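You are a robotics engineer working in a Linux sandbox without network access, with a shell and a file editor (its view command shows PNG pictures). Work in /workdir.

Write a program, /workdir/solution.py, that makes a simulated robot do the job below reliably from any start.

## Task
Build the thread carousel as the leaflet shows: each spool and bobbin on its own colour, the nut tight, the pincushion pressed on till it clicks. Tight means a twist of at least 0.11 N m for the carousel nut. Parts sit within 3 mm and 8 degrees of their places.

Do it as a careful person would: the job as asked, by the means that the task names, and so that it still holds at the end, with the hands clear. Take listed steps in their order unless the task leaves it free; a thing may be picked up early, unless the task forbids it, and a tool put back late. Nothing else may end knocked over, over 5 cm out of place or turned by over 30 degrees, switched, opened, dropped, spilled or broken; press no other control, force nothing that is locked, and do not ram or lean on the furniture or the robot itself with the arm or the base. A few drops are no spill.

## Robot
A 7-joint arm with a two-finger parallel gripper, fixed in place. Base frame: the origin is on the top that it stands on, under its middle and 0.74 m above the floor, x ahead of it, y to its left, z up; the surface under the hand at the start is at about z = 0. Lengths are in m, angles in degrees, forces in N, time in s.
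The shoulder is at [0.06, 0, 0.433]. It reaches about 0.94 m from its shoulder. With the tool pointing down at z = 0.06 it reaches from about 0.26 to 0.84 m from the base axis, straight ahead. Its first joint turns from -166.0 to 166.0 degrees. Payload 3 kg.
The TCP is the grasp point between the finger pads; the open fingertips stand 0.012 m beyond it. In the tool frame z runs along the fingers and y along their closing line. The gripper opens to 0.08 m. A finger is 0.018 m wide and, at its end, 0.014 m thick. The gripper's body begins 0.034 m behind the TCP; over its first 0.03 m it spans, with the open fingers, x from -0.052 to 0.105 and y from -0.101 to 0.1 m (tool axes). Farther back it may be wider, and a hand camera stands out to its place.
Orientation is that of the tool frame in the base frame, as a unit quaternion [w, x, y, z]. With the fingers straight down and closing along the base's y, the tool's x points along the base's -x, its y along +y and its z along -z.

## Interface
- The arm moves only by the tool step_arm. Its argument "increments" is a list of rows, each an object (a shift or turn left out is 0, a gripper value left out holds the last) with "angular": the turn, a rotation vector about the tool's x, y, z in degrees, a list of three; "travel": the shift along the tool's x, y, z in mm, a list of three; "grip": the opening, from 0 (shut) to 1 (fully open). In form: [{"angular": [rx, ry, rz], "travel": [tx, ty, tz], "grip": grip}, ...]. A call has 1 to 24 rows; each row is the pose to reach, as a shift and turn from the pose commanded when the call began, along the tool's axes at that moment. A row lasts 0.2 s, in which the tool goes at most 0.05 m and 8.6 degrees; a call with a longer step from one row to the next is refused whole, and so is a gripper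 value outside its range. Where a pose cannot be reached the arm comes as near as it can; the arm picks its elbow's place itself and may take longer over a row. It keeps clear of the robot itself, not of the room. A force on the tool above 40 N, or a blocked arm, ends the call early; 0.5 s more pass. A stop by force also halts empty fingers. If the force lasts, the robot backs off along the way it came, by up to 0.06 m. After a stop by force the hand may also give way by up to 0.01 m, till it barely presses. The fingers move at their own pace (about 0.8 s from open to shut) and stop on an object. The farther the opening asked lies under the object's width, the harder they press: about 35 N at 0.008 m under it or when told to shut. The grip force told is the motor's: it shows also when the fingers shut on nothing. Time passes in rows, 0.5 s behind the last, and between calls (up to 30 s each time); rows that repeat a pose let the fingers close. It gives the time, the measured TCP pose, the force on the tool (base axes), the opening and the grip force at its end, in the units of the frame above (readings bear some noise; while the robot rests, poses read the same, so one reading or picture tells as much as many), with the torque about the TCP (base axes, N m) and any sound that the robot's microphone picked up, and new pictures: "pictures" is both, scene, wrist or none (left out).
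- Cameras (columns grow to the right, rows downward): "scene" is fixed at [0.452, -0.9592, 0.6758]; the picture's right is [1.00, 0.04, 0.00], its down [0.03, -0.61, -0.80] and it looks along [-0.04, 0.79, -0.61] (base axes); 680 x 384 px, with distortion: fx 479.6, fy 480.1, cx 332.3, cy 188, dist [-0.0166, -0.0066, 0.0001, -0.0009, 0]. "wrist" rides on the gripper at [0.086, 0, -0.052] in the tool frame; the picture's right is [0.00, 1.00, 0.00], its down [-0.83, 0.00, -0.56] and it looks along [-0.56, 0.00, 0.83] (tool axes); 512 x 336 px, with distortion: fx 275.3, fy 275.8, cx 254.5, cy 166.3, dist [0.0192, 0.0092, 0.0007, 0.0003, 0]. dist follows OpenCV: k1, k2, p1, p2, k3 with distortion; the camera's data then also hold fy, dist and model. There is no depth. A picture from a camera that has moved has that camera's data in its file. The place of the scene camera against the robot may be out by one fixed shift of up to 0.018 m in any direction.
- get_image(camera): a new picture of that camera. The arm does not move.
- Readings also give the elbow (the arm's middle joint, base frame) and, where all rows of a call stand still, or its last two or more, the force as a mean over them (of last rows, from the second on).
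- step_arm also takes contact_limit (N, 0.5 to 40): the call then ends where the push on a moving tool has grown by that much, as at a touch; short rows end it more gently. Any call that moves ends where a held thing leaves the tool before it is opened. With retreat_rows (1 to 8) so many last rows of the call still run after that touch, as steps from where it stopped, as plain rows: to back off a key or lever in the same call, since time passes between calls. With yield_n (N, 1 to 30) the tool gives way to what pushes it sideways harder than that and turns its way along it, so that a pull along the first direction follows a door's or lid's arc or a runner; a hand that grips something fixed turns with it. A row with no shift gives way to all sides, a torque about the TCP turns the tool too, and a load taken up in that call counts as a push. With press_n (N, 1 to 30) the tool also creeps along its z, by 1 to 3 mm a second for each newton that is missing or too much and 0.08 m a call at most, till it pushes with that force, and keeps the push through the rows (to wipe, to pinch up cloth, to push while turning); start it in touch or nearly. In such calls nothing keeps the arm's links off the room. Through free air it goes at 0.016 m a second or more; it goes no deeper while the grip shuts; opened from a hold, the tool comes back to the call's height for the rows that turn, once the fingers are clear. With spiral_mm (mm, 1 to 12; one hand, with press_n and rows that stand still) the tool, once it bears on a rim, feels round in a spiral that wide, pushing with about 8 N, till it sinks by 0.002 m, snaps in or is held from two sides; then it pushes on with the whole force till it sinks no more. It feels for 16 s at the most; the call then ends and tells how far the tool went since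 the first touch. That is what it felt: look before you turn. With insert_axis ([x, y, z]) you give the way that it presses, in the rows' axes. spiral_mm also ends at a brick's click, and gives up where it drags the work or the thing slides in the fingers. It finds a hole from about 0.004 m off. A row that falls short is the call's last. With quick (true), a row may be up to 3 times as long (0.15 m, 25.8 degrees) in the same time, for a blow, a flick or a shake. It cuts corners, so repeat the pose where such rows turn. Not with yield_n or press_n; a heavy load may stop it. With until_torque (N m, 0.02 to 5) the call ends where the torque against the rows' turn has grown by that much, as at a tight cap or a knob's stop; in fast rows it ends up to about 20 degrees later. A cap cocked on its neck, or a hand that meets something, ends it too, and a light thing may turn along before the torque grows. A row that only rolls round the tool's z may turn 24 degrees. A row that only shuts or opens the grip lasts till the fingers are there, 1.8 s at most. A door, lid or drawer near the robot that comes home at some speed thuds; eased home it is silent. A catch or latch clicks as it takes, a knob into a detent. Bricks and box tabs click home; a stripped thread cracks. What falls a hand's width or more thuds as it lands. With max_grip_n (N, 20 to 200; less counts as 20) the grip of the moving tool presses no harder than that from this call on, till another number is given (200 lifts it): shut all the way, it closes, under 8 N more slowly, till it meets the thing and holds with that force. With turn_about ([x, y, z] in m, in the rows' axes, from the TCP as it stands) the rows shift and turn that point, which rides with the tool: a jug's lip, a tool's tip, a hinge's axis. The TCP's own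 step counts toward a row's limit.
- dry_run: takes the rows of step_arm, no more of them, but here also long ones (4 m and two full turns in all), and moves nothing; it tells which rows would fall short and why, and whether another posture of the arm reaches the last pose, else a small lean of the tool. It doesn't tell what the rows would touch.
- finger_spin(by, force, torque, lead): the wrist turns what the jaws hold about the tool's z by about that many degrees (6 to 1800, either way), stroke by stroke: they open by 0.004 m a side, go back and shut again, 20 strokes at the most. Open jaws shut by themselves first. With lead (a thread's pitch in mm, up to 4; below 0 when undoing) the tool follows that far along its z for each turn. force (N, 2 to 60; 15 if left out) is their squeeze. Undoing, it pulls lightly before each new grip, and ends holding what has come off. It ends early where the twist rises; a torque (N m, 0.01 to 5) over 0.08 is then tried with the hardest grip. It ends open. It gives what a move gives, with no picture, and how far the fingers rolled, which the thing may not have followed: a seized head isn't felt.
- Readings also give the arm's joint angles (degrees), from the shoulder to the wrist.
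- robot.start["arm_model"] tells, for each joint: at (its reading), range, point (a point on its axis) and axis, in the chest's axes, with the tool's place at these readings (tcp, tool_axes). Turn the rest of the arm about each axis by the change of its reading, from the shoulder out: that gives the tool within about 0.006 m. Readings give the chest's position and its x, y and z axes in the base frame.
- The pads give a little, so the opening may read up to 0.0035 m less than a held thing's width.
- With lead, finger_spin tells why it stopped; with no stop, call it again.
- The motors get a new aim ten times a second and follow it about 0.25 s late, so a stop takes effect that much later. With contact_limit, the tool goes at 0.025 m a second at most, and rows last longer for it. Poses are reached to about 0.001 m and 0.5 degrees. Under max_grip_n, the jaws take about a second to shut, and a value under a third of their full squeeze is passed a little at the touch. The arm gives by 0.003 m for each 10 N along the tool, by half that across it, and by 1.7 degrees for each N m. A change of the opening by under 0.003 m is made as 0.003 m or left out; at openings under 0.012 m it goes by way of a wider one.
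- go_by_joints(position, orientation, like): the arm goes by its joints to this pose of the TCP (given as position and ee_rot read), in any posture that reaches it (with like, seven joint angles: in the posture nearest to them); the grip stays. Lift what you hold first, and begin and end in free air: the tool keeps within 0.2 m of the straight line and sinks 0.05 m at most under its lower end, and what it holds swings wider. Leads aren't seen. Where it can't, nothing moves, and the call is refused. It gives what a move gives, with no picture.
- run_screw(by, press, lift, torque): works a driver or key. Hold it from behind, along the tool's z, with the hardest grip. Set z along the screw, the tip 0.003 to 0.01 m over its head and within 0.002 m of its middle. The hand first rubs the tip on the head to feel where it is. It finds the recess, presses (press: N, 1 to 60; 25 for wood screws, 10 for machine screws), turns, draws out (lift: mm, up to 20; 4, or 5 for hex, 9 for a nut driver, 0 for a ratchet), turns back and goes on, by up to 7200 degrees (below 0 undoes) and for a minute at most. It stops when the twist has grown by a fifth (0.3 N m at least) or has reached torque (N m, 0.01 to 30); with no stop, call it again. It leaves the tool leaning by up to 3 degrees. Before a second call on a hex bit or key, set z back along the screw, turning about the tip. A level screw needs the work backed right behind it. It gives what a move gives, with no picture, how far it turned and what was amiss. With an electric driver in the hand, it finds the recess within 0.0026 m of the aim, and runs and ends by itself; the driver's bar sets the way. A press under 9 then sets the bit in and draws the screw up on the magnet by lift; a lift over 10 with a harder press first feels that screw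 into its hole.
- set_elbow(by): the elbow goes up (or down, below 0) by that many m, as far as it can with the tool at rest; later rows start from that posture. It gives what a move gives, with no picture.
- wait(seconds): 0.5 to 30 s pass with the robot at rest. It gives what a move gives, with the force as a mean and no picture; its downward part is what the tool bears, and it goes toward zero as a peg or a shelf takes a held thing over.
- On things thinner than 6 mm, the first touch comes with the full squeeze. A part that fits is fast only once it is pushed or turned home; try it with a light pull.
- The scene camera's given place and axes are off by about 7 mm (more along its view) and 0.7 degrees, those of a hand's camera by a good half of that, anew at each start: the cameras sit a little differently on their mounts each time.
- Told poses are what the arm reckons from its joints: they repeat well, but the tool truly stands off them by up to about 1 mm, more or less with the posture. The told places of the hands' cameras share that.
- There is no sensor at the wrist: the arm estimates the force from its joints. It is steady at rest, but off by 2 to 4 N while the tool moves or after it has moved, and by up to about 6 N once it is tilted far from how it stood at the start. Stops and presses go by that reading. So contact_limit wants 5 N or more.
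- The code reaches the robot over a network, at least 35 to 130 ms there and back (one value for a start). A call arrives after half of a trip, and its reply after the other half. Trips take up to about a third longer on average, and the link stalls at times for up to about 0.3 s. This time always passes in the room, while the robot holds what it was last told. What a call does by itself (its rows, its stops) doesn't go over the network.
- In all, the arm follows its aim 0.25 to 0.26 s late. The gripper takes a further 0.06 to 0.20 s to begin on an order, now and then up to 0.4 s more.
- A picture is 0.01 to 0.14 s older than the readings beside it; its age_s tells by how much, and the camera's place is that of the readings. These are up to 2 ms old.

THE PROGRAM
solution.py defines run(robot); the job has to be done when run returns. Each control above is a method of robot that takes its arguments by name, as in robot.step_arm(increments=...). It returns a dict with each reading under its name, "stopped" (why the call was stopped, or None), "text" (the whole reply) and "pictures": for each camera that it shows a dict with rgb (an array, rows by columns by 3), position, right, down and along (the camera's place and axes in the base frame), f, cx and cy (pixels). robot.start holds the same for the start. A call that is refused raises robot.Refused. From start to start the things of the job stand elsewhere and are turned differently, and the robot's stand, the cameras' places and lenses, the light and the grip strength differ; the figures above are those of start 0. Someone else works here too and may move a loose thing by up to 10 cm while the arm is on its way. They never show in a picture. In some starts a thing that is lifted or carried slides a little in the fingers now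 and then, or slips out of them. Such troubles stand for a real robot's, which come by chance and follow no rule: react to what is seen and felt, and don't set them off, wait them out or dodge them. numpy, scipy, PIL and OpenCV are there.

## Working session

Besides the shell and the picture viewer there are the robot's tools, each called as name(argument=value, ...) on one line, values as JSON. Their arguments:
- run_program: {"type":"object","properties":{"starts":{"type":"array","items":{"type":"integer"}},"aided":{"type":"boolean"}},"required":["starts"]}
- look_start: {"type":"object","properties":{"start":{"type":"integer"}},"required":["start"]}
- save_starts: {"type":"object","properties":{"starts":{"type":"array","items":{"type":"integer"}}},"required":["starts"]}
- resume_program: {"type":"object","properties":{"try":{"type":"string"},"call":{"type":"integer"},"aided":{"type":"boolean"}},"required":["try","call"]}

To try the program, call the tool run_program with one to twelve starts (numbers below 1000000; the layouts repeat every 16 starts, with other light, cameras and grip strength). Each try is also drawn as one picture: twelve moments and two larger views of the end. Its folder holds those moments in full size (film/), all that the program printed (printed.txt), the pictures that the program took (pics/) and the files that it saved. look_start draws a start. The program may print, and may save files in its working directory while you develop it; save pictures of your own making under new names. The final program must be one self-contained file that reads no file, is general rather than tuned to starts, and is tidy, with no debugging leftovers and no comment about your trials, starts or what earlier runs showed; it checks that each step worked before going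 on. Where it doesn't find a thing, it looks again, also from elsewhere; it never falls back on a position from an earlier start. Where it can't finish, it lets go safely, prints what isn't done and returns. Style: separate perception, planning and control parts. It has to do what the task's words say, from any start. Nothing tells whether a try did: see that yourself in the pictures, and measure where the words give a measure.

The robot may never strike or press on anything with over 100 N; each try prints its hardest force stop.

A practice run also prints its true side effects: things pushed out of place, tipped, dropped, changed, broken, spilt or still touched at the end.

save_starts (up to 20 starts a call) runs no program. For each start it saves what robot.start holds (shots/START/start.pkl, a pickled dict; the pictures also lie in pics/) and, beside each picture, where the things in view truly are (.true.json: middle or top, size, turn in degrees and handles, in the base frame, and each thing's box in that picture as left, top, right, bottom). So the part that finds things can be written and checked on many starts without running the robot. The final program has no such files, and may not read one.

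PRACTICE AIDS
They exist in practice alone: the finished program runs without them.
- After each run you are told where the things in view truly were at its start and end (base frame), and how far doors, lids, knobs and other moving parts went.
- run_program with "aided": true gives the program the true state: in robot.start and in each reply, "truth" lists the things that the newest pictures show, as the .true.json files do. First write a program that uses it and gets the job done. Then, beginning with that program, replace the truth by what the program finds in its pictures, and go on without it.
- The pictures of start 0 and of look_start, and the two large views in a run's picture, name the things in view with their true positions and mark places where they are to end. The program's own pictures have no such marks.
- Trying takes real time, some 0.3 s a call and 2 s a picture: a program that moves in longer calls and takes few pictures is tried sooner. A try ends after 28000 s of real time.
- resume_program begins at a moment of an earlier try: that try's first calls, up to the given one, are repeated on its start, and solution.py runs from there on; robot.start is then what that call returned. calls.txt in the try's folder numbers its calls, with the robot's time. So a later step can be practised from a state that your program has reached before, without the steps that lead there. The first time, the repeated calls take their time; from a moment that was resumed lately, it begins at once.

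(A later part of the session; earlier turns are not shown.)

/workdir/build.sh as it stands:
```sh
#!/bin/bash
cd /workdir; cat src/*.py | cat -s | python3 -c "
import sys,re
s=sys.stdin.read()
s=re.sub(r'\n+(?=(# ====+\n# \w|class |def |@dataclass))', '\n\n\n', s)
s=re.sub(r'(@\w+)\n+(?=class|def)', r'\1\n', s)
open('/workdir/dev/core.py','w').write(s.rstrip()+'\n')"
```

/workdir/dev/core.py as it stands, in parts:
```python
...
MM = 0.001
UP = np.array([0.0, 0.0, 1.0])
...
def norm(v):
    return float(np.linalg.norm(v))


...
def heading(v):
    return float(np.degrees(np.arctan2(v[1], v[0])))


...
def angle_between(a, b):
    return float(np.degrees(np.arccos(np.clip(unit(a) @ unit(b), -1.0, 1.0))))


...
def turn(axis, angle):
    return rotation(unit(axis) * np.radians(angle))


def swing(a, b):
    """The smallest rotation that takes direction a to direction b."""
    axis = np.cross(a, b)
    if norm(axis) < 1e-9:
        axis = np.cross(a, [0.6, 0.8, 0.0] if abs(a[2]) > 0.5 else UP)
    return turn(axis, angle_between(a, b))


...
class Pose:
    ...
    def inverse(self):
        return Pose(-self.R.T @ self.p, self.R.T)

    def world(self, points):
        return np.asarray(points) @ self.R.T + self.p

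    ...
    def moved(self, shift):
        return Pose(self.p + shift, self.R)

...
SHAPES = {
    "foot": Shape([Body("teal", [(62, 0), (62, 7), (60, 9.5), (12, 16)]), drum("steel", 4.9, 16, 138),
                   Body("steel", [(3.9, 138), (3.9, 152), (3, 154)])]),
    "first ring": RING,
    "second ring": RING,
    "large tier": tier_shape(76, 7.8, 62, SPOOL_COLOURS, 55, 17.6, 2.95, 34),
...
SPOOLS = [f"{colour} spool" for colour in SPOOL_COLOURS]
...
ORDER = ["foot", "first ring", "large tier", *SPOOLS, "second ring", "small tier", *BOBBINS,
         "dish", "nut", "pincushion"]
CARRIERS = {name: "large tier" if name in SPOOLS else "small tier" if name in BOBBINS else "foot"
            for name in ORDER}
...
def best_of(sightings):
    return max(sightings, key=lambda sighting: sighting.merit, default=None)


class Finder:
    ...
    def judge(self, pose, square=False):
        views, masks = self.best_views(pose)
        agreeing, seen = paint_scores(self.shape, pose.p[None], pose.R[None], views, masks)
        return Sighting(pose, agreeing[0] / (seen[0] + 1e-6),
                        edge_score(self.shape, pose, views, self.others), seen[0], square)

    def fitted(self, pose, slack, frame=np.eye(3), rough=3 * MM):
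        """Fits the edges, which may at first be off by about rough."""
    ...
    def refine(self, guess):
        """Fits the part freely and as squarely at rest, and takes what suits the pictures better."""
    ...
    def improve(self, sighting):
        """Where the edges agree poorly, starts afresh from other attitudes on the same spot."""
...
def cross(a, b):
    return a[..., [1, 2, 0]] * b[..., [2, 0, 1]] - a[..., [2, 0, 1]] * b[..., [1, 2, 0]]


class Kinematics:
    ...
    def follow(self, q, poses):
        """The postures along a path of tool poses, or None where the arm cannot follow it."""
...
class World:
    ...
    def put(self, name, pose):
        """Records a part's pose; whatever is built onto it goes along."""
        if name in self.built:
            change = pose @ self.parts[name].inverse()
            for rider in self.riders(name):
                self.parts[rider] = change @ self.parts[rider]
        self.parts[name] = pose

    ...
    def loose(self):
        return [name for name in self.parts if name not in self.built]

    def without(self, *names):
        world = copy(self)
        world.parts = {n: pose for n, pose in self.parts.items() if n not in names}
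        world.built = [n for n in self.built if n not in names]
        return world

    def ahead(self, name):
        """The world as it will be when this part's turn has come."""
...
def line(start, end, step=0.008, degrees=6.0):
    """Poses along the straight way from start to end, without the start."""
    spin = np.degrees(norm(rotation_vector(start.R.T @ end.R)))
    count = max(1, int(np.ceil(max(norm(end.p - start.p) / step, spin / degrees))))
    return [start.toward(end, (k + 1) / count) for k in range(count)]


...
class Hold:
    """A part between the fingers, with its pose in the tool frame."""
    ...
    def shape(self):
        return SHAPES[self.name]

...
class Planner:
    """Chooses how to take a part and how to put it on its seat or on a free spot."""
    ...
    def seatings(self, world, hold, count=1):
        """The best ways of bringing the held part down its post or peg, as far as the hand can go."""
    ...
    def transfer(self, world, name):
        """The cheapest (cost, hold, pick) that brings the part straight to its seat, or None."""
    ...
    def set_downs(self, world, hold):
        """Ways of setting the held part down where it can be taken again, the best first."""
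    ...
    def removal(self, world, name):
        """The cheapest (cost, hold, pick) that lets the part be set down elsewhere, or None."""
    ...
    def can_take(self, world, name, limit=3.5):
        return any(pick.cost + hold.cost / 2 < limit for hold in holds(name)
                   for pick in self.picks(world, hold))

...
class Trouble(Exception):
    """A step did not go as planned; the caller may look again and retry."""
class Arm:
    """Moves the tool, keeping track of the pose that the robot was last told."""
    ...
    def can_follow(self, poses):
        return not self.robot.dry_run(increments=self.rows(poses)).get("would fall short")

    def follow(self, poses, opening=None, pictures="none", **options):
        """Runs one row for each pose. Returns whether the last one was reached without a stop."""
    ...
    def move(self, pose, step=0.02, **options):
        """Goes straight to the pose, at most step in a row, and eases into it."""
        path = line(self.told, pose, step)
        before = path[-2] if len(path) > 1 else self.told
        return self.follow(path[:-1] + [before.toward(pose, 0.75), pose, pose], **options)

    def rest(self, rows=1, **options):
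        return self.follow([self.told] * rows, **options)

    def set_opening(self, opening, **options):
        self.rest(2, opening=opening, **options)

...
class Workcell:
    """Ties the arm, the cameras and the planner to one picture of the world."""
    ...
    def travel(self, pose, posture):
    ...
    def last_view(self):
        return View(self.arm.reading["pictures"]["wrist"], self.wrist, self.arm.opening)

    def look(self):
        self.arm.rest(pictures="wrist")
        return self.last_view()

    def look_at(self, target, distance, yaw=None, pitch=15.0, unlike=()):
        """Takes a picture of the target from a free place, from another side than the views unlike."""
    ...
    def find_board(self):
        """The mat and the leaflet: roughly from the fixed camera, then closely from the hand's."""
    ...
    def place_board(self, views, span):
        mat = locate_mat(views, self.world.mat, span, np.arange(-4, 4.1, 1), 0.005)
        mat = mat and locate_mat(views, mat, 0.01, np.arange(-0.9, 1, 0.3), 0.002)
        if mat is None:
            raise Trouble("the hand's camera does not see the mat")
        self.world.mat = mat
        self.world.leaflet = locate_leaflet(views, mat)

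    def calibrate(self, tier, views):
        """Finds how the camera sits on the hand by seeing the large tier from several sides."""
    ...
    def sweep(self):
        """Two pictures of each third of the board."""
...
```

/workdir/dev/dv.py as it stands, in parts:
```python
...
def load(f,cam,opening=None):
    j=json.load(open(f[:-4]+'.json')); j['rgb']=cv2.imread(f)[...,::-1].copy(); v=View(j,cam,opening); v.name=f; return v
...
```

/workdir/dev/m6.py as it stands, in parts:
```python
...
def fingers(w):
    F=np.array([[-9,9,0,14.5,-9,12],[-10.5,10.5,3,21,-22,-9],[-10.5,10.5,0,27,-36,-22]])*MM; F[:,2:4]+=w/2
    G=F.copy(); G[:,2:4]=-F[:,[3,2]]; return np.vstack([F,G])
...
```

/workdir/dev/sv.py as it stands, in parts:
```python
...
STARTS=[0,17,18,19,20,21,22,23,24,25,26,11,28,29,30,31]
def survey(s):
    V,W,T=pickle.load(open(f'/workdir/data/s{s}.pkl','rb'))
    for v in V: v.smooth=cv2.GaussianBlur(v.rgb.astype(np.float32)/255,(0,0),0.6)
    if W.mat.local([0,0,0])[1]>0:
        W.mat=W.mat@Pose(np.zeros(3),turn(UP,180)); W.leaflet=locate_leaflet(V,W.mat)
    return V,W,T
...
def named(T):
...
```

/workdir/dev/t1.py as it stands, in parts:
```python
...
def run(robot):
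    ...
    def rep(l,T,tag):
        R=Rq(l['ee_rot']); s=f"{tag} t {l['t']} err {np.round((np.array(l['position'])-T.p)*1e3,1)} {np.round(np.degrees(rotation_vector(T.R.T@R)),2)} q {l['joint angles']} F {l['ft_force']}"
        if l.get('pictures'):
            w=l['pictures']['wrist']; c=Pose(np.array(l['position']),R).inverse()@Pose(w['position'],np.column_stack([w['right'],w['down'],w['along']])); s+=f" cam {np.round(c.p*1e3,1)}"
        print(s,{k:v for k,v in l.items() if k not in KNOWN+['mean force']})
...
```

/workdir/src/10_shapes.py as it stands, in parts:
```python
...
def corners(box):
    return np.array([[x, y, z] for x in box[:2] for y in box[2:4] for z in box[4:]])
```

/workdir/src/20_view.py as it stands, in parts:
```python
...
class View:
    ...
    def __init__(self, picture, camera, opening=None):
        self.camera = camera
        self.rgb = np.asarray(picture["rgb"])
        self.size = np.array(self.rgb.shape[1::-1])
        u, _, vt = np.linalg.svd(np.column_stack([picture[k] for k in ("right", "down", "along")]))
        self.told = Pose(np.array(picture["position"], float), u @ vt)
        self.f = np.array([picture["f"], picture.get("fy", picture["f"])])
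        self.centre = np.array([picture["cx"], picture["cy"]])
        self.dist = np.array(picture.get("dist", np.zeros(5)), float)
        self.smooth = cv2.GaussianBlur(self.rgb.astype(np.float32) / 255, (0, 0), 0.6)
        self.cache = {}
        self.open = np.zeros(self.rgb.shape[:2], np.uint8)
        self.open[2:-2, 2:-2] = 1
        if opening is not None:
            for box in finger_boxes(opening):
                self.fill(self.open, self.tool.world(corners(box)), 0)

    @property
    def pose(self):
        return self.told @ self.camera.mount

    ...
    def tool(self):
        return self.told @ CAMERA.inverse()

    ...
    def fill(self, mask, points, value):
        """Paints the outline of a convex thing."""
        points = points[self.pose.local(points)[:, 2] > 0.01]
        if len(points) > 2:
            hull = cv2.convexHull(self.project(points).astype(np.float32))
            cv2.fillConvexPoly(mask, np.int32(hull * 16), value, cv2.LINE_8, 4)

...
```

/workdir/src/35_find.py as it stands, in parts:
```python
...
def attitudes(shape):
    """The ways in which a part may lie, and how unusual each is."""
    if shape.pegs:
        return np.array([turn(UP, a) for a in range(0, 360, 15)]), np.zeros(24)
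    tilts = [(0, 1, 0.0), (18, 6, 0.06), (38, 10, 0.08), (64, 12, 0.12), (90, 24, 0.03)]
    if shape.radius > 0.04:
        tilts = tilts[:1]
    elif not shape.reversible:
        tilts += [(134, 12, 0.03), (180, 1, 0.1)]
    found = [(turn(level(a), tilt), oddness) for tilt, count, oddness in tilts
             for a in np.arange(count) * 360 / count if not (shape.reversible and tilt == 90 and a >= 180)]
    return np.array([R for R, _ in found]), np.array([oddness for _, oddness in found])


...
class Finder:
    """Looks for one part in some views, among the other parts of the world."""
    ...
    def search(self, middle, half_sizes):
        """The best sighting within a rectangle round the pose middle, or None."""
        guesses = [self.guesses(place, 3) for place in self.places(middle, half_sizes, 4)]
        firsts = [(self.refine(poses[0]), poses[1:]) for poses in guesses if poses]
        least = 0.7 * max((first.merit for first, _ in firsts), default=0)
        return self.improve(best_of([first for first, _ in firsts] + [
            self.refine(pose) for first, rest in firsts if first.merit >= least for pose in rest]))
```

```bash
cd /workdir && cat src/60_ctrl.py src/70_cell.py solution.py dev/det.py dev/plan.py dev/sv.py dev/dv.py
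```

```text
# =============================================================================
# Control
# =============================================================================

class Trouble(Exception):
    """A step did not go as planned; the caller may look again and retry."""


class Arm:
    """Moves the tool, keeping track of the pose that the robot was last told."""

    SHORT = "out of reach, approached as far as the arm can"

    def __init__(self, robot):
        self.robot = robot
        self.reading = robot.start
        self.told = self.pose
        self.heard = []

    @property
    def pose(self):
        w, x, y, z = self.reading["ee_rot"]
        return Pose(np.array(self.reading["position"]), Rotation.from_quat([x, y, z, w]).as_matrix())

    @property
    def posture(self):
        return np.radians(self.reading["joint angles"])

    @property
    def opening(self):
        return self.reading["opening"]

    def note(self, reading, told=None):
        """Takes in a reply; after a stop the robot aims at about where it stands."""
        self.reading = reading
        arrived = told is not None and not reading["stopped"] and self.SHORT not in reading
        self.told = told if arrived else self.pose
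        if reading.get("heard"):
            self.heard.append(reading["heard"])
        return arrived

    def rows(self, poses):
        steps = [self.told.inverse() @ pose for pose in poses]
        return [{"travel": (step.p / MM).tolist(),
                 "angular": np.degrees(rotation_vector(step.R)).tolist()} for step in steps]

    def can_follow(self, poses):
        return not self.robot.dry_run(increments=self.rows(poses)).get("would fall short")

    def follow(self, poses, opening=None, pictures="none", **options):
        """Runs one row for each pose. Returns whether the last one was reached without a stop."""
        for first in range(0, len(poses), 20):
            part = poses[first:first + 20]
            rows = self.rows(part)
            if opening is not None:
                rows[0]["grip"] = float(np.clip(opening / FULL_OPENING, 0, 1))
            shown = pictures if first + 20 >= len(poses) else "none"
            if not self.note(self.robot.step_arm(increments=rows, pictures=shown, **options), part[-1]):
                return False
        return True

    def move(self, pose, step=0.02, **options):
        """Goes straight to the pose, at most step in a row, and eases into it."""
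        path = line(self.told, pose, step)
        before = path[-2] if len(path) > 1 else self.told
        return self.follow(path[:-1] + [before.toward(pose, 0.75), pose, pose], **options)

    def rest(self, rows=1, **options):
        return self.follow([self.told] * rows, **options)

    def set_opening(self, opening, **options):
        self.rest(2, opening=opening, **options)

    def go_by_joints(self, pose, posture):
        x, y, z, w = Rotation.from_matrix(pose.R).as_quat().tolist()
        try:
            reading = self.robot.go_by_joints(position=pose.p.tolist(), orientation=[w, x, y, z],
                                              like=np.degrees(posture).tolist())
        except self.robot.Refused as refusal:
            raise Trouble(f"the arm cannot go there: {refusal}") from None
        if not self.note(reading, pose):
            raise Trouble(f"the arm stopped on its way: {reading['stopped']}")


# =============================================================================
# Looking and getting about
# =============================================================================

class Workcell:
    """Ties the arm, the cameras and the planner to one picture of the world."""

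    def __init__(self, robot):
        self.robot = robot
        self.arm = Arm(robot)
        self.kinematics = Kinematics(robot.start)
        self.world = World()
        self.router = Router(self.kinematics, self.world)
        self.wrist, self.scene = Camera(), Camera()
        self.held = None
        self.unknown_height = 0.19

    def obstacles(self, *without):
        """Till the parts are found, a slab of air over the board counts as taken."""
        solids = self.world.obstacles(*without)
        if self.unknown_height:
            solids.add_box(self.world.mat, np.array([-0.45, 0.45, -0.25, 0.2, 0, self.unknown_height]), 0)
        return solids

    def cells(self):
        return hand_cells(self.arm.opening, self.held and (self.held.shape, self.held.pose))

    def travel(self, pose, posture):
        route = self.router.route(self.arm.posture, posture, self.cells(), self.obstacles())
        if route is None:
            raise Trouble("no free way for the arm")
        stops = []
        for start, goal in zip([self.arm.posture] + route, route):
            stops += self.router.hops(start, goal)
        for stop in stops[:-1]:
            self.arm.go_by_joints(self.router.tool_poses(stop)[0], stop)
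        self.arm.go_by_joints(pose, posture)

    def last_view(self):
        return View(self.arm.reading["pictures"]["wrist"], self.wrist, self.arm.opening)

    def look(self):
        self.arm.rest(pictures="wrist")
        return self.last_view()

    def look_at(self, target, distance, yaw=None, pitch=15.0, unlike=()):
        """Takes a picture of the target from a free place, from another side than the views unlike."""
        target = np.asarray(target, float)
        aim = CAMERA.world(distance * unit([0, -0.08, 1]))
        options = [(y, p) for y in range(0, 360, 15) for p in (-30, -15, 0, 15, 30, 45)]
        poses = [Pose(target - R @ aim, R) for R in (tool_axes(*option) for option in options)]
        postures, costs = self.kinematics.solve(poses)
        eyes = np.array([(pose @ CAMERA).p for pose in poses])
        yaws, pitches = np.array(options).T
        costs += ((pitches - pitch) / 30) ** 2 + 0.15 * np.abs(postures - self.arm.posture).sum(1) / 2
        if yaw is not None:
            costs += (wrap(yaws - yaw) / 40) ** 2
        for view in unlike:
            apart = np.degrees(np.arccos(np.clip(unit(eyes - target) @ unit(view.pose.p - target), -1, 1)))
            costs += 4 * np.maximum(1 - apart / 35, 0)
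        solids, cells = self.obstacles(), self.cells()
        sight = self.world.obstacles()
        for k in np.argsort(costs)[:40]:
            if np.isinf(costs[k]) or self.router.gaps(postures[k:k + 1], cells, solids)[0] < 0.012:
                continue
            ray = np.linspace(target + 0.07 * unit(eyes[k] - target), eyes[k], 15)
            if sight.point_gaps(ray).min() < 0:
                continue
            try:
                self.travel(poses[k], postures[k])
            except Trouble:
                continue
            return self.look()
        raise Trouble("no place to look from")

    def find_board(self):
        """The mat and the leaflet: roughly from the fixed camera, then closely from the hand's."""
        wide = View(self.robot.start["pictures"]["scene"], self.scene)
        self.scene.white = self.wrist.white = brightest_colour(wide)
        mat = locate_mat([wide], Pose(np.array([0.4, 0, 0])), 0.6, np.arange(-90, 90, 3), 0.01)
        if mat is None:
            raise Trouble("the mat is not in sight")
        if mat.local(wide.pose.p)[1] > 0:
            mat = mat @ Pose(np.zeros(3), turn(UP, 180))
        self.world.mat = mat
        self.world.leaflet = locate_leaflet([wide], mat)
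        toward_leaflet = heading(mat.R[:, 1])
        views = [self.look_at(mat.world([x, 0.02, 0]), 0.48, toward_leaflet, 15) for x in (-0.15, 0.15)]
        self.wrist.white = np.mean([brightest_colour(view) for view in views], axis=0)
        self.place_board(views, 0.1)
        return views

    def place_board(self, views, span):
        mat = locate_mat(views, self.world.mat, span, np.arange(-4, 4.1, 1), 0.005)
        mat = mat and locate_mat(views, mat, 0.01, np.arange(-0.9, 1, 0.3), 0.002)
        if mat is None:
            raise Trouble("the hand's camera does not see the mat")
        self.world.mat = mat
        self.world.leaflet = locate_leaflet(views, mat)

    def calibrate(self, tier, views):
        """Finds how the camera sits on the hand by seeing the large tier from several sides."""
        shape = SHAPES["large tier"]
        outward = heading(tier.p)
        for yaw, pitch in ((-80, 0), (-70, 30), (0, -15), (0, 30), (70, 30), (80, 0)):
            views = views + [self.look_at(tier.p - 0.02 * UP, 0.27, outward + yaw, pitch)]
            tier = fit(shape, tier, views, spreads=(8, 6, 5, 4, 3, 2), calibrate=True)
        self.world.parts["large tier"] = fit(shape, tier, views, calibrate=True)
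        return views

    def sweep(self):
        """Two pictures of each third of the board."""
        views = []
        for x in (0.25, 0.0, -0.25):
            target = self.world.mat.world([x, 0, 0])
            views.append(self.look_at(target, 0.33, heading(self.world.mat.R[:, 1]), 15))
            views.append(self.look_at(target, 0.33, None, 15, unlike=views[-1:]))
        return views

import sys,time,pickle; sys.path.insert(0,'/workdir/dev')
from core import *
def run(robot):
    t=time.time(); c=Workcell(robot); V=c.find_board()
    th={x['name']:x for x in robot.start['truth']}
    T=th['large tier']; F=th['carousel foot']
    c.world.parts['foot']=Pose(np.array(F['centre'])); c.unknown_height=.08
    V=c.calibrate(Pose(np.array(T['centre']),turn(UP,T['yaw']-90)),V); V+=c.sweep(); c.place_board(V,.02)
    l=c.world.mat.inverse()@c.world.leaflet
    print('mat',c.world.mat.p.round(4),round(heading(c.world.mat.R[:,0]),1),'leaflet',l.p.round(3),round(heading(l.R[:,0]),1),'mount',(c.wrist.mount.p*1e3).round(1),np.degrees(rotation_vector(c.wrist.mount.R)).round(2),'tier err',((c.world.parts['large tier'].p-T['centre'])*1e3).round(1),'%.0fs'%(time.time()-t))
    for v in V: v.cache={}; v.smooth=None
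    pickle.dump((V,c.world,robot.start['truth']),open('survey.pkl','wb'))
from sv import *
from multiprocessing import Pool
ORDER=['large tier','foot','small tier','pincushion','dish']+[c+' spool' for c in SPOOL_COLOURS]+['nut','red bobbin','green bobbin','blue bobbin','yellow bobbin','first ring','second ring']
def one(s):
    V,W,T=survey(s); N=named(T); W.parts={}; out=[]; t=time.time(); S={}
    for n in ORDER:
        f=Finder(W,n,V).search(W.mat,(.47,.27)); S[n]=f
        if f is None: out.append(n+' NONE'); continue
        W.parts[n]=f.pose
        kind=n.split()[-1]; c=[np.array(t['centre']) for k,t in N.items() if (k==n or (kind=='ring' or s==31) and k.split()[-1]==kind)]
        e=min([norm(x-f.pose.p) for x in c])*1e3 if c else -1
        if e>(2 if f.square else 3.5) or not f.sure or f.edges<.6 or (n=='nut' and not f.square): out.append('%s e%.1f tilt%.1f p%.2f e%.2f s%.1f'%(n,e,angle_between(f.pose.axis,UP),f.paint,f.edges,f.seen))
    pickle.dump((W,S),open(f'/workdir/data/d{s}.pkl','wb'))
    return '%d %.0fs '%(s,time.time()-t)+' | '.join(out)
if __name__=='__main__':
    cv2.setNumThreads(1)
    with Pool(2) as p:
        for r in p.imap(one,[int(a) for a in sys.argv[1:]] or STARTS): print(r)
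from sv import *
from multiprocessing import Pool
def desc(st): 
    return 'c%.1f(y%.0f p%.0f)'%(st.cost,heading(-st.pose.R[:,0]),np.degrees(np.arcsin(st.pose.R[2,0])))
def one(s):
    st=pickle.load(open(f'/workdir/shots/{s%16}/start.pkl','rb')); K=Kinematics(st); W,S=pickle.load(open(f'/workdir/data/d{s}.pkl','rb')); W.built=[]
    P=Planner(K); out=[]; t=time.time()
    def stage(n):
        r=P.removal(W,n)
        if not r: out.append(f'{n} CANNOT BE TAKEN blocker {P.blocker(W,n)}'); return False
        d=P.set_downs(W,r[1])
        if not d: out.append(f'{n} NO SPOT'); return False
        q=d[0].pose@r[1].pose; tilt=angle_between(q.axis,UP); out.append('stage %s psi%.0f %s->%s tilt %.0f'%(n,r[1].pitch,desc(r[2]),desc(d[0]),tilt))
        W.parts[n]=Pose(np.array([*q.p[:2],.008+SHAPES[n].height/2])) if min(tilt,180-tilt)<60 else settled(W,SHAPES[n],q); return True
    f=W.parts['foot']
    if np.ptp(W.ground(f.p+circle((0,0),.055,0)))>0: stage('foot')
    W.built=['foot']
    for n in ORDER[1:]:
        if n=='large tier':
            for m in ORDER[3:]:
                if not P.can_take(W.ahead(m),m): out.append('early'); stage(m)
        for k in range(4):
            r=P.transfer(W,n)
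            if r and (r[0]<5 or k): break
            if not stage(n): break
        if not r: out.append(n+' FAILED')
        elif r[0]>2.5 or abs(r[1].pitch)>30: out.append('%s psi%.0f %s->%s'%(n,r[1].pitch,desc(r[2]),desc(P.seatings(W,r[1])[0])))
        W.parts[n]=W.seat(n)[0]; W.built.append(n)
    return '%d %.0fs '%(s,time.time()-t)+' | '.join(out)
if __name__=='__main__':
    with Pool(2) as p:
        for r in p.imap(one,[int(a) for a in sys.argv[1:]] or STARTS): print(r)
from dv import *
STARTS=[0,17,18,19,20,21,22,23,24,25,26,11,28,29,30,31]
def survey(s):
    V,W,T=pickle.load(open(f'/workdir/data/s{s}.pkl','rb'))
    for v in V: v.smooth=cv2.GaussianBlur(v.rgb.astype(np.float32)/255,(0,0),0.6)
    if W.mat.local([0,0,0])[1]>0:
        W.mat=W.mat@Pose(np.zeros(3),turn(UP,180)); W.leaflet=locate_leaflet(V,W.mat)
    return V,W,T
def sheet(ims,cols,out):
    h,w=ims[0].shape[:2]; ims=list(ims)+[np.zeros_like(ims[0])]*(-len(ims)%cols)
    cv2.imwrite('/workdir/v/'+out,np.vstack([np.hstack(ims[i:i+cols]) for i in range(0,len(ims),cols)]))
def named(T):
    o={}; it={'cotton spool':iter('green red purple yellow blue orange'.split()),'machine bobbin':iter('blue red green yellow'.split()),'bearing ring':iter(['first','second'])}
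    for t in T:
        n=t['name']
        if n in it: n=next(it[n])+' '+n.split()[1]
        n={'carousel foot':'foot','button dish':'dish','carousel nut':'nut','round pincushion':'pincushion'}.get(n,n)
        if n in SHAPES: o[n]=t
    return o
from core import *
import json,pickle,glob,time,os,sys
from mont import mont
def load(f,cam,opening=None):
    j=json.load(open(f[:-4]+'.json')); j['rgb']=cv2.imread(f)[...,::-1].copy(); v=View(j,cam,opening); v.name=f; return v
def draw(v,shape,pose,size=240,others=(),label=None,pad=8):
    uv=v.project(pose.world(shape.points)); c=(uv.max(0)+uv.min(0))/2; r=min((uv.max(0)-uv.min(0)).max()/2+pad,300); s=size/2/r
    M=np.array([[s,0,size/2-s*c[0]],[0,s,size/2-s*c[1]]])
    im=cv2.warpAffine(v.rgb[...,::-1],M,(size,size),flags=cv2.INTER_CUBIC)
    for p in (outline(shape,pose,v,others,1.5).pixels-c)*s+size/2: im[int(np.clip(round(p[1]),0,size-1)),int(np.clip(round(p[0]),0,size-1))]=(255,255,0)
    if label: cv2.putText(im,label,(2,11),0,.4,(255,0,255),1)
    return im
```

```bash
cd /workdir && python3 - <<'E'
import re
p='src/35_find.py'; s=open(p).read()
s=s.replace("""    elif not shape.reversible:
        tilts += [(134, 12, 0.03), (180, 1, 0.1)]
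""","""    elif shape is SHAPES["nut"]:
        tilts += [(134, 12, 0.03)]
""")
open(p,'w').write(s)
p='src/20_view.py'; s=open(p).read()
s=s.replace("""                self.fill(self.open, self.tool.world(corners(box)), 0)
""","""                outward = [0, 0, 0, 2 * MM, 0, 0] if box[3] > 0 else [0, 0, -2 * MM, 0, 0, 0]
                self.fill(self.open, self.tool.world(corners(box + outward)), 0)
""")
open(p,'w').write(s)
E
./build.sh; cd dev; export OMP_NUM_THREADS=1 OPENBLAS_NUM_THREADS=1; python3 det.py
cat > first.py <<'E'
from sv import *
from multiprocessing import Pool
def one(s):
    V,W,T=survey(s); N=named(T); W.parts={}; out=[]; V=V[:2]; V[0].camera.mount=Pose(np.zeros(3))
    for n in ('large tier','foot'):
        f=Finder(W,n,V).search(W.mat,(.47,.27))
        if f is None: out.append(n+' NONE'); continue
        W.parts[n]=f.pose; out.append('%s e%.1f tilt%.1f p%.2f e%.2f s%.1f'%(n,1e3*norm(f.pose.p-N[n]['centre']),angle_between(f.pose.axis,UP),f.paint,f.edges,f.seen))
    return '%d '%s+' | '.join(out)
with Pool(2) as p:
    for r in p.imap(one,STARTS): print(r)
E
python3 first.py
```

```text
0 13s 
17 11s 
18 12s 
19 15s 
20 14s 
21 15s 
22 13s 
23 14s 
24 13s 
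25 18s yellow spool e2.4 tilt90.0 p0.76 e0.66 s3.8
26 11s nut e-1.0 tilt134.2 p0.77 e0.81 s8.3
11 14s 
28 10s 
29 12s nut e-1.0 tilt134.7 p0.61 e0.82 s7.6
30 11s 
31 12s orange spool e100.9 tilt0.0 p0.74 e0.83 s4.5 | yellow spool e151.4 tilt0.0 p0.75 e0.81 s6.9 | green spool e2.1 tilt90.0 p0.70 e0.74 s2.6 | purple spool e92.9 tilt0.0 p0.59 e0.76 s6.9 | nut e0.9 tilt9.3 p0.86 e0.72 s9.6 | first ring e243.1 tilt18.4 p0.89 e0.76 s11.7
0 large tier e5.1 tilt0.5 p0.78 e0.91 s3.6 | foot e3.8 tilt0.0 p0.84 e0.80 s2.0
17 large tier e9.2 tilt0.5 p0.75 e0.85 s3.5 | foot e10.1 tilt1.0 p0.82 e0.79 s1.9
18 large tier e3.2 tilt0.0 p0.69 e0.77 s3.6 | foot e4.7 tilt0.5 p0.70 e0.78 s1.9
19 large tier e7.5 tilt0.6 p0.69 e0.83 s3.4 | foot e5.8 tilt0.4 p0.74 e0.82 s1.9
20 large tier e1.4 tilt0.0 p0.68 e0.85 s3.5 | foot e0.8 tilt0.0 p0.76 e0.81 s2.0
21 large tier e7.3 tilt0.7 p0.71 e0.86 s3.6 | foot e9.2 tilt1.4 p0.79 e0.76 s2.0
22 large tier e4.8 tilt0.0 p0.64 e0.66 s3.4 | foot e8.7 tilt0.7 p0.43 e0.78 s1.9
23 large tier e1.6 tilt0.0 p0.72 e0.79 s3.6 | foot e1.1 tilt0.0 p0.81 e0.78 s2.0
24 large tier e8.3 tilt0.0 p0.66 e0.82 s3.5 | foot e8.5 tilt0.0 p0.71 e0.78 s1.9
25 large tier e7.6 tilt0.9 p0.69 e0.78 s3.6 | foot e5.2 tilt1.2 p0.75 e0.71 s2.0
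26 large tier e9.9 tilt0.3 p0.66 e0.79 s3.5 | foot e7.8 tilt0.8 p0.83 e0.72 s1.9
11 large tier e6.5 tilt0.8 p0.74 e0.85 s3.1 | foot e8.2 tilt2.1 p0.65 e0.55 s1.2
28 large tier e2.9 tilt0.0 p0.68 e0.80 s3.6 | foot e1.8 tilt0.0 p0.64 e0.76 s2.0
29 large tier e1.7 tilt0.0 p0.70 e0.85 s3.5 | foot e2.2 tilt0.0 p0.84 e0.83 s1.9
30 large tier e3.5 tilt0.0 p0.73 e0.81 s3.6 | foot e3.7 tilt0.0 p0.81 e0.75 s2.0
31 large tier e3.9 tilt0.3 p0.73 e0.86 s3.6 | foot e2.5 tilt0.5 p0.82 e0.83 s2.0
```

```bash
cd /workdir && cat > src/75_survey.py <<'E'

class Surveyor:
    """Keeps the world's parts in step with what the hand's camera sees."""

    BOARD = (0.47, 0.27)
    # Parts that are easy to tell come first, so that they can be masked in the search for the rest.
    SEARCH_ORDER = ["large tier", "foot", "small tier", "pincushion", "dish", *SPOOLS, "nut", "red bobbin",
                    "green bobbin", "blue bobbin", "yellow bobbin", "first ring", "second ring"]

    def __init__(self, cell):
        self.cell, self.world = cell, cell.world

    def take_stock(self):
        views = self.cell.find_board()
        for name in self.SEARCH_ORDER[:2]:
            if not self.search(name, views, self.world.mat, self.BOARD):
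                views += self.cell.sweep()
                if not self.search(name, views, self.world.mat, self.BOARD):
                    raise Trouble(f"the {name} is not in sight")
        self.cell.unknown_height = 0.08
        views = self.cell.calibrate(self.world.parts["large tier"], views) + self.cell.sweep()
        self.cell.place_board(views, 0.02)
        missing = [name for name in self.SEARCH_ORDER if not self.search(name, views, self.world.mat, self.BOARD)]
        for name in missing:
            self.find_again(name)
        self.cell.unknown_height = 0.0

    def search(self, name, views, middle, half_sizes):
        sighting = Finder(self.world, name, views).search(middle, half_sizes)
        if sighting and sighting.sure:
            self.world.put(name, sighting.pose)
            return True
        return False

    def views_of(self, point, distance, count=2):
        views = []
        for _ in range(count):
            views.append(self.cell.look_at(point, distance, unlike=views))
        return views

    def find_again(self, name):
        """Looks round the place where the part was last, then over the whole board."""
        views = []
        if name in self.world.parts:
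            last = Pose(self.world.parts[name].p * [1, 1, 0])
            views = self.views_of(last.p, 0.34)
            if self.search(name, views, last, (0.16, 0.16)):
                return
        views += self.cell.sweep()
        if not self.search(name, views, self.world.mat, self.BOARD):
            raise Trouble(f"the {name} is not in sight")

    def inspect(self, name):
        """Measures a loose part and its neighbours from near by. Returns the views."""
        for _ in range(3):
            pose = self.world.parts[name]
            views = self.views_of(pose.p, 0.17 + SHAPES[name].radius)
            finder = Finder(self.world, name, views)
            sighting = finder.improve(finder.refine(pose))
            if sighting.sure:
                self.world.put(name, sighting.pose)
                self.watch(views, name)
                return views
            if not self.search(name, views, Pose(pose.p * [1, 1, 0]), (0.12, 0.12)):
                self.find_again(name)
        raise Trouble(f"the {name} cannot be made out")

    def watch(self, views, target):
        """Follows the other loose parts that these views show."""
        for name in self.world.loose():
            pose = self.world.parts[name]
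            if name == target or norm(pose.p - self.world.parts[target].p) > 0.2 + SHAPES[name].radius:
                continue
            finder = Finder(self.world, name, views)
            sighting = finder.judge(pose)
            if sighting.seen > 1.0 and not sighting.sure:
                sighting = finder.refine(pose)
                if sighting.sure:
                    self.world.put(name, sighting.pose)
                elif sighting.paint < 0 and not self.search(name, views, Pose(pose.p * [1, 1, 0]), (0.12, 0.12)):
                    self.find_again(name)

    def confirm(self, name, view, earlier):
        """The part's pose if this last view before the grasp still shows it, else None."""
        pose = self.world.parts[name]
        now = Finder(self.world, name, [view])
        sighting = now.judge(now.fitted(pose, (1.5, 1.5, 1.5, 3, 3, 10), rough=1.5 * MM))
        if sighting.seen > 0.4 and (sighting.paint < 0 or norm(sighting.pose.p - pose.p) > 3 * MM):
            return None
        return Finder(self.world, name, earlier + [view]).refine(pose).pose

    def in_hand(self, hold, view):
        """The hold as this view shows it, for the part may slide in the fingers."""
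        tool = self.cell.arm.pose
        finder = Finder(self.world, hold.name, [view])
        pose = tool @ hold.pose
        best = finder.judge(finder.fitted(pose, (1.5, 0.3, 0.5, 1, 5, 3), tool.R, 1.5 * MM))
        if best.edges < 0.7:
            starts = [pose.moved(tool.R @ [x, 0, z] * MM) for x in (-4, 0, 4) for z in (-3, 0, 3, 6, 9)]
            starts += [Pose(pose.p, turn(tool.R[:, 1], angle) @ pose.R) for angle in (-24, -12, 12, 24)]
            slid = best_of([finder.judge(finder.fitted(start, (4, 0.3, 4, 2, 15, 5), tool.R)) for start in starts])
            best = slid if slid.edges > best.edges + 0.05 else best
        self.last = best
        return Hold(hold.name, tool.inverse() @ best.pose, hold.width)

    def follow_carrier(self, name, views, held=None):
        """Brings the foot or a tier on it up to date. Returns whether it is where it was thought."""
        world = self.world.without()
        if held:
            world.parts[held.name] = self.cell.arm.pose @ held.pose
        finder, pose = Finder(world, name, views), world.parts[name]
        slack = (2, 2, 0.15, 0.05, 0.05, 20) if name == "foot" else (1.5, 1.5, 0.3, 0.5, 0.5, 20)
        best = finder.judge(finder.fitted(pose, slack, rough=2 * MM))
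        if name != "foot" and not best.sure:
            turned = [pose @ Pose(np.zeros(3), turn(UP, angle)) for angle in range(0, 360, 6)]
            best = best_of([finder.judge(finder.fitted(start, slack)) for start in sorted(
                turned, key=lambda start: -finder.judge(start).paint)[:3]])
        self.last = best
        if best.sure:
            self.world.put(name, best.pose)
        return best.sure or best.seen < 0.4
E
cat > src/80_handle.py <<'E'

# =============================================================================
# Handling the parts
# =============================================================================

class Handler:
    """Takes parts, threads them onto the post or a peg, and sets them down."""

    SQUEEZE = 25
    TOUCH = 6

    def __init__(self, cell, surveyor, planner):
        self.cell, self.arm, self.world = cell, cell.arm, cell.world
        self.surveyor, self.planner = surveyor, planner

    def go_to(self, station):
        """Travels to the station's entry and makes sure that the arm can do the errand from there."""
        try:
            self.cell.travel(station.entry, station.posture)
            if not self.arm.can_follow(line(station.entry, station.pose, 0.02)):
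                raise Trouble("the arm cannot reach all the way")
        except Trouble:
            self.planner.refused.append(station.pose)
            raise

    def back_off(self, pose, **options):
        self.arm.move(pose, 0.012, **options)

    def pick(self, hold, station, views):
        name = hold.name
        self.arm.set_opening(station.opening)
        self.go_to(station)
        planned = self.world.parts[name]
        seen = self.surveyor.confirm(name, self.cell.look(), views)
        if seen is None:
            raise Trouble(f"the {name} has moved")
        self.world.put(name, seen)
        shift = seen.p - planned.p
        goal, entry = station.pose.moved(shift), station.entry.moved(shift)
        if not self.arm.follow([entry] + line(entry, goal, 0.003) + [goal], contact_limit=self.TOUCH):
            self.back_off(entry)
            raise Trouble(f"the hand met something on its way to the {name}")
        self.arm.set_opening(0.0, max_grip_n=self.SQUEEZE)
        if abs(self.arm.opening - hold.width) > 0.005:
            self.arm.set_opening(station.opening)
            self.back_off(entry)
            raise Trouble(f"the fingers did not close on the {name}")
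        pose = self.arm.pose.inverse() @ seen
        self.cell.held = Hold(name, Pose(pose.p * [1, 0, 1], pose.R), hold.width)
        del self.world.parts[name]
        self.back_off(entry, pictures="wrist")
        self.feel_hold(seen)

    def feel_hold(self, last_seen=None):
        """Measures the held part in the last picture, and notices if it has been lost."""
        hold = self.cell.held
        if self.arm.opening < hold.width - 0.008 or "wrist" not in self.arm.reading.get("pictures", {}):
            self.arm.rest(2, pictures="wrist")
        if self.arm.opening < min(hold.width, hold.shape.height) - 0.004:
            self.cell.held = None
            self.world.parts[hold.name] = last_seen or self.arm.pose @ hold.pose
            raise Trouble(f"the {hold.name} slipped out of the fingers")
        view = self.cell.last_view()
        self.cell.held = self.surveyor.in_hand(hold, view)
        return view

    def aim(self, station):
        """Lines the held part up over its post or peg. Returns the tool's pose with it fully home."""
        name = self.cell.held.name
        for _ in range(4):
            self.arm.rest(pictures="wrist")
            view = self.feel_hold()
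            if not self.surveyor.follow_carrier(CARRIERS[name], [view], self.cell.held):
                raise Trouble(f"the {CARRIERS[name]} has moved")
            seat, rise = self.world.seat(name)
            part = self.arm.pose @ self.cell.held.pose
            axis = part.axis * np.sign(part.axis @ seat.axis)
            R = swing(axis, seat.axis) if angle_between(axis, seat.axis) > 1.5 else np.eye(3)
            home = Pose(seat.p + R @ (self.arm.told.p - part.p), R @ self.arm.told.R)
            hover = home.moved((rise + 0.005) * seat.axis)
            astray = norm(np.cross(hover.p - self.arm.told.p, seat.axis))
            self.arm.move(hover, 0.006)
            if astray < 0.7 * MM and np.trace(R) > 2.999:
                break
        return home

    def thread(self, station):
        """Lowers the held part onto its post or peg as far as the hand can go with it."""
        name = self.cell.held.name
        self.go_to(station)
        for attempt in range(3):
            home = self.aim(station)
            seat, rise = self.world.seat(name)
            hover = self.arm.told
            left = max(((station.pose @ self.cell.held.pose).p - seat.p) @ seat.axis, 0.0)
            end, inside = home.moved(left * seat.axis), home.moved(max(rise - 0.005, left) * seat.axis)
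            path = line(hover, inside, 0.0012) + line(inside, end, 0.003)
            if self.arm.follow(path + [end], contact_limit=self.TOUCH):
                return hover
            if (self.arm.pose.p - home.p) @ seat.axis < max(left + 0.002, rise - 0.006):
                return hover
            self.back_off(hover)
        raise Trouble(f"the {name} does not go on")

    def let_go(self, opening, retreat):
        hold = self.cell.held
        self.arm.set_opening(opening)
        self.world.parts[hold.name] = self.arm.pose @ hold.pose
        self.cell.held = None
        self.back_off(retreat)

    def install(self):
        hold = self.cell.held
        stations = self.planner.seatings(self.world, hold)
        if not stations:
            raise Trouble(f"the {hold.name} cannot be put on as it is held")
        hover = self.thread(stations[0])
        self.let_go(stations[0].opening, hover.moved(0.007 * UP))

    def set_down(self):
        hold = self.cell.held
        for station in self.planner.set_downs(self.world, hold)[:4]:
            try:
                self.go_to(station)
            except Trouble:
                continue
            self.arm.rest(pictures="wrist")
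            self.feel_hold()
            self.arm.follow(line(station.entry, station.pose, 0.003) + [station.pose], contact_limit=self.TOUCH)
            self.let_go(station.opening, station.entry)
            return
        raise Trouble(f"there is no place for the {hold.name}")
E
cat > src/90_job.py <<'E'

# =============================================================================
# The job
# =============================================================================

class Job:
    """Takes the leaflet's steps in their order and checks each before the next."""

    ATTEMPTS = 8

    def __init__(self, robot):
        self.cell = Workcell(robot)
        self.world = self.cell.world
        self.planner = Planner(self.cell.kinematics)
        self.surveyor = Surveyor(self.cell)
        self.handler = Handler(self.cell, self.surveyor, self.planner)

    def run(self):
        self.surveyor.take_stock()
        self.surveyor.inspect("foot")
        self.world.built.append("foot")
        for name in ORDER[1:]:
            if name == "large tier":
                self.make_room()
            self.persist(self.build, name)

    def persist(self, step, name):
        """Repeats a step till it reports success, tidying up after each trouble."""
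        for _ in range(self.ATTEMPTS):
            try:
                if self.cell.held:
                    self.handler.set_down()
                if step(name):
                    return
            except Trouble as trouble:
                print(f"{name}: {trouble}")
        raise Trouble(f"no attempt at the {name} succeeded")

    def make_room(self):
        """Moves away the parts that the tiers would shut in."""
        for name in ORDER[3:]:
            if not self.planner.can_take(self.world.ahead(name), name):
                self.persist(self.move_aside, name)

    def move_aside(self, name, views=None):
        views = views or self.surveyor.inspect(name)
        plan = self.planner.removal(self.world, name)
        if plan is None:
            raise Trouble(f"there is no way to take the {name}")
        self.handler.pick(*plan[1:], views)
        self.handler.set_down()
        return True

    def build(self, name):
        views = self.surveyor.inspect(name)
        plan = self.planner.transfer(self.world, name)
        if plan is None or plan[0] > 6:
            self.move_aside(name, views)
            return False
        self.handler.pick(*plan[1:], views)
        self.handler.install()
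        return self.is_seated(name)

    def is_seated(self, name):
        seat = self.world.seat(name)[0]
        views = self.surveyor.views_of(seat.p, 0.17 + SHAPES[name].radius)
        self.surveyor.follow_carrier(CARRIERS[name], views)
        seat = self.world.seat(name)[0]
        guess = Pose(seat.p, swing(self.world.parts[name].axis, seat.axis) @ self.world.parts[name].R)
        finder = Finder(self.world, name, views)
        sighting = finder.judge(finder.fitted(guess, (3, 3, 3, 3, 3, 20)))
        self.last = sighting
        if sighting.sure and norm(sighting.pose.p - seat.p) < 2.5 * MM:
            self.world.parts[name] = Pose(seat.p, swing(sighting.pose.axis, seat.axis) @ sighting.pose.R)
            self.world.built.append(name)
            return True
        return False


def run(robot):
    Job(robot).run()
E
./build.sh
cat > dev/hook.py <<'E'
"""dev only: tracing wrappers"""
import core,time,functools,pickle,numpy as np
from core import *
from sv import named
T0=time.time(); J=[None]
def log(*a): print('%4.0f'%(time.time()-T0),*a,flush=True)
def f1(v): return np.array2string(np.asarray(v,float),precision=1,suppress_small=True,separator=' ')
def S(s): return 'p%.2f e%.2f s%.1f'%(s.paint,s.edges,s.seen)
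class Rob:
    def __init__(s,r): s.r=r; s.start=r.start; s.Refused=r.Refused; s.n=0; s.truth=r.start.get('truth'); s.pics=0
    def __getattr__(s,k):
        f=getattr(s.r,k)
        def g(**a):
            s.n+=1; o=f(**a)
            if o.get('pictures'): s.pics+=1
            if o.get('truth'): s.truth=o['truth']
            if o.get('stopped') or o.get('heard') or Arm.SHORT in o: log('   #%d'%s.n,k,'stopped:',o.get('stopped'),'heard:',o.get('heard'),'F',o.get('ft_force'),'short' if Arm.SHORT in o else '')
            if k=='finger_spin': log(o['text'][:700].replace('\n',' | '))
            return o
        return g
def true_near(name,p):
    r=J[0].cell.robot; kind={'foot':'foot'}.get(name,name.split()[-1])
    c=[np.array(t['centre']) for t in (r.truth or []) if kind in t['name'] and (kind!='tier' or t['name']==name)]
    return f1(1e3*min([p-x for x in c],key=norm)) if c else '-'
def wrapm(cls,name,after=None,before=None):
    f=getattr(cls,name)
    @functools.wraps(f)
    def g(self,*a,**k):
        if before: before(self,*a,**k)
        r=f(self,*a,**k)
        if after: after(self,r,*a,**k)
        return r
    setattr(cls,name,g)
def N(): return '#%d'%J[0].cell.robot.n
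def desc(st): return 'c%.1f(y%.0f p%.0f r%.0f o%.0f)'%(st.cost,heading(-st.pose.R[:,0]),np.degrees(np.arcsin(st.pose.R[2,0])),np.degrees(np.arcsin(st.pose.R[2,1])),st.opening*1e3)
def save(tag):
    j=J[0]; pickle.dump((j.world,j.cell.wrist,j.cell.scene,j.cell.held),open('state_%d.pkl'%j.cell.robot.n,'wb'))
wrapm(Job,'__init__',lambda s,r,*a:J.__setitem__(0,s))
wrapm(Job,'build',before=lambda s,n:(log('==',n,N()),save(n)))
wrapm(Job,'move_aside',before=lambda s,n,*a:(log('== aside',n,N()),save(n)))
wrapm(Job,'is_seated',lambda s,r,n:log(' seated',r,S(s.last),'off',f1(1e3*(s.last.pose.p-s.world.seat(n)[0].p)),'err',true_near(n,s.last.pose.p),N()))
wrapm(Surveyor,'take_stock',lambda s,r:log('stock',N(),'mount',f1(s.cell.wrist.mount.p*1e3)))
wrapm(Surveyor,'find_again',lambda s,r,n:log(' found again',n,f1(1e3*s.world.parts[n].p)),lambda s,n:log(' find again',n,N()))
wrapm(Surveyor,'inspect',lambda s,r,n:log(' inspect',n,f1(1e3*s.world.parts[n].p),'tilt %.0f'%angle_between(s.world.parts[n].axis,UP),'err',true_near(n,s.world.parts[n].p)))
wrapm(Surveyor,'confirm',lambda s,r,n,*a:log(' confirm',r and f1(1e3*(r.p-s.world.parts[n].p)),r and true_near(n,r.p),N()))
wrapm(Surveyor,'in_hand',lambda s,r,h,v:log(' in hand',f1(1e3*r.pose.p),'d',f1(1e3*(r.pose.p-h.pose.p)),'psi %.1f y %.1f'%(r.pitch,np.degrees(r.pose.axis[1])),S(s.last),'o%.1f'%(1e3*s.cell.arm.opening),'err',true_near(h.name,s.last.pose.p),N()))
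wrapm(Surveyor,'follow_carrier',lambda s,r,n,*a:log(' carrier',r,S(s.last),'yaw %.1f'%heading(s.last.pose.R[:,0]),'err',true_near(n,s.last.pose.p)))
wrapm(Handler,'pick',before=lambda s,h,st,v:log(' pick psi %.0f'%h.pitch,desc(st)))
wrapm(Handler,'thread',before=lambda s,st:(log(' thread',desc(st),N()),save('')))
wrapm(Handler,'let_go',before=lambda s,*a:log(' let go at',f1(1e3*(s.arm.pose@s.cell.held.pose).p),'F',s.arm.reading['ft_force'],N()))
def restore(job,path):
    w,cam,sc,held=pickle.load(open(path,'rb')); job.world.__dict__.update(w.__dict__); job.cell.wrist=cam; job.cell.scene=sc; job.cell.held=held; job.cell.unknown_height=0
E
cat > solution.py <<'E'
import sys; sys.path.insert(0,'/workdir/dev')
from hook import *
def run(robot):
    core.ORDER[:]=core.ORDER
    j=Job(Rob(robot)); b=j.build
    def build(n):
        if n=='nut': save(''); log('stop at nut',N()); raise SystemExit
        return b(n)
    j.build=build
    try: j.run()
    except SystemExit: pass
    except Trouble as t: log('GAVE UP',t)
E
```

```text
(no output)
```

run_program(starts=[0], aided=true)

```text
start 0: the program ran to its end; ended at 408 s after 201 calls; force stops 0; side effects: none; picture: runs/009_start0/film.png
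truly, at the start (base frame, m): carousel foot middle [0.472, -0.191, 0.085], turned -45.0 degrees; bearing ring middle [0.457, -0.341, 0.012], turned 150.0 degrees; bearing ring middle [0.5, -0.407, 0.011], turned -33.0 degrees; large tier middle [0.639, -0.265, 0.039], turned -45.0 degrees; cotton spool middle [0.228, -0.122, 0.029], turned 33.0 degrees; cotton spool middle [0.314, -0.181, 0.029], turned -49.0 degrees; cotton spool middle [0.306, -0.113, 0.029], turned -10.0 degrees; cotton spool middle [0.358, -0.135, 0.029], turned 167.0 degrees; cotton spool middle [0.309, 0.073, 0.029], turned 114.0 degrees; cotton spool middle [0.531, -0.105, 0.029], turned -69.0 degrees; small tier middle [0.429, 0.054, 0.026], turned 134.0 degrees; machine bobbin middle [0.65, -0.483, 0.018], turned 47.0 degrees; machine bobbin middle [0.478, -0.377, 0.014], turned 94.0 degrees; machine bobbin middle [0.686, -0.362, 0.014], turned -142.0 degrees; machine bobbin middle [0.729, -0.446, 0.009], turned -7.0 degrees; button dish middle [0.398, -0.284, 0.014], turned -44.0 degrees
truly, at the end (base frame, m): carousel foot middle [0.472, -0.191, 0.085], turned -45.0 degrees; bearing ring middle [0.457, -0.341, 0.012], turned 150.0 degrees; bearing ring middle [0.472, -0.191, 0.028], turned -122.0 degrees; large tier middle [0.639, -0.265, 0.039], turned -45.0 degrees; cotton spool middle [0.228, -0.122, 0.029], turned 33.0 degrees; cotton spool middle [0.314, -0.181, 0.029], turned -49.0 degrees; cotton spool middle [0.306, -0.113, 0.029], turned -10.0 degrees; cotton spool middle [0.358, -0.135, 0.029], turned 167.0 degrees; cotton spool middle [0.309, 0.073, 0.029], turned 114.0 degrees; cotton spool middle [0.531, -0.105, 0.029], turned -69.0 degrees; small tier middle [0.429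, 0.054, 0.026], turned 134.0 degrees; machine bobbin middle [0.65, -0.483, 0.018], turned 47.0 degrees; machine bobbin middle [0.478, -0.377, 0.014], turned 94.0 degrees; machine bobbin middle [0.686, -0.362, 0.014], turned -142.0 degrees; machine bobbin middle [0.729, -0.446, 0.009], turned -7.0 degrees; button dish middle [0.398, -0.284, 0.014], turned -44.0 degrees
  33 stock #28 mount [ 1.7  2.5 -1.4]
  38  inspect foot [ 472.2 -191.6   85. ] tilt 0 err [ 0.2 -0.6  0. ]
  38 == first ring #32
  40  inspect first ring [ 500.  -408.     9.9] tilt 28 err [-0.  -1.  -1.1]
  41  pick psi 28 c1.3(y62 p1 r-9 o43)
  44  confirm [-0.2  0.4  1.3] [-0.2 -0.6  0.2] #40
  47  in hand [-6.1 -0.3  9.9] d [ 0.5 -0.3  0.2] psi 28.4 y 0.5 p0.75 e0.73 s2.5 o28.8 err [-0.9 -0.5  0.6] #43
  47  thread c1.1(y-25 p28 r1 o37) #43
  50  in hand [-7.4 -0.5  9.8] d [-1.3 -0.3 -0.2] psi 28.7 y 0.9 p0.66 e0.76 s1.3 o28.8 err [ 0.1 -0.3 -0. ] #47
  50  carrier True p0.92 e0.77 s1.1 yaw 0.1 err [ 0.1 -0.6  0. ]
  51  in hand [-6.9 -0.4 10. ] d [0.5 0.1 0.2] psi 27.8 y 0.8 p0.65 e0.77 s1.2 o28.8 err [-0.2 -0.2  0.6] #49
  51  carrier True p0.93 e0.76 s1.1 yaw 0.2 err [ 0.1 -0.3  0. ]
  55  let go at [ 471.8 -191.2  119.6] F [0.3, -2.9, -0.4] #52
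  56    #53 step_arm stopped: None heard: thud F [0.3, -2.9, 0.0] 
first ring: no place to look from
  56 == first ring #54
  59  find again first ring #58
first ring: the first ring is not in sight
  70 == first ring #75
  73  find again first ring #79
first ring: the first ring is not in sight
  85 == first ring #96
  87  find again first ring #100
first ring: the first ring is not in sight
  99 == first ring #117
 102  find again first ring #121
first ring: the first ring is not in sight
 113 == first ring #138
 116  find again first ring #142
first ring: the first ring is not in sight
 128 == first ring #159
 131  find again first ring #163
first ring: the first ring is not in sight
 142 == first ring #180
 145  find again first ring #184
first ring: the first ring is not in sight
 156 GAVE UP no attempt at the first ring succeeded
```

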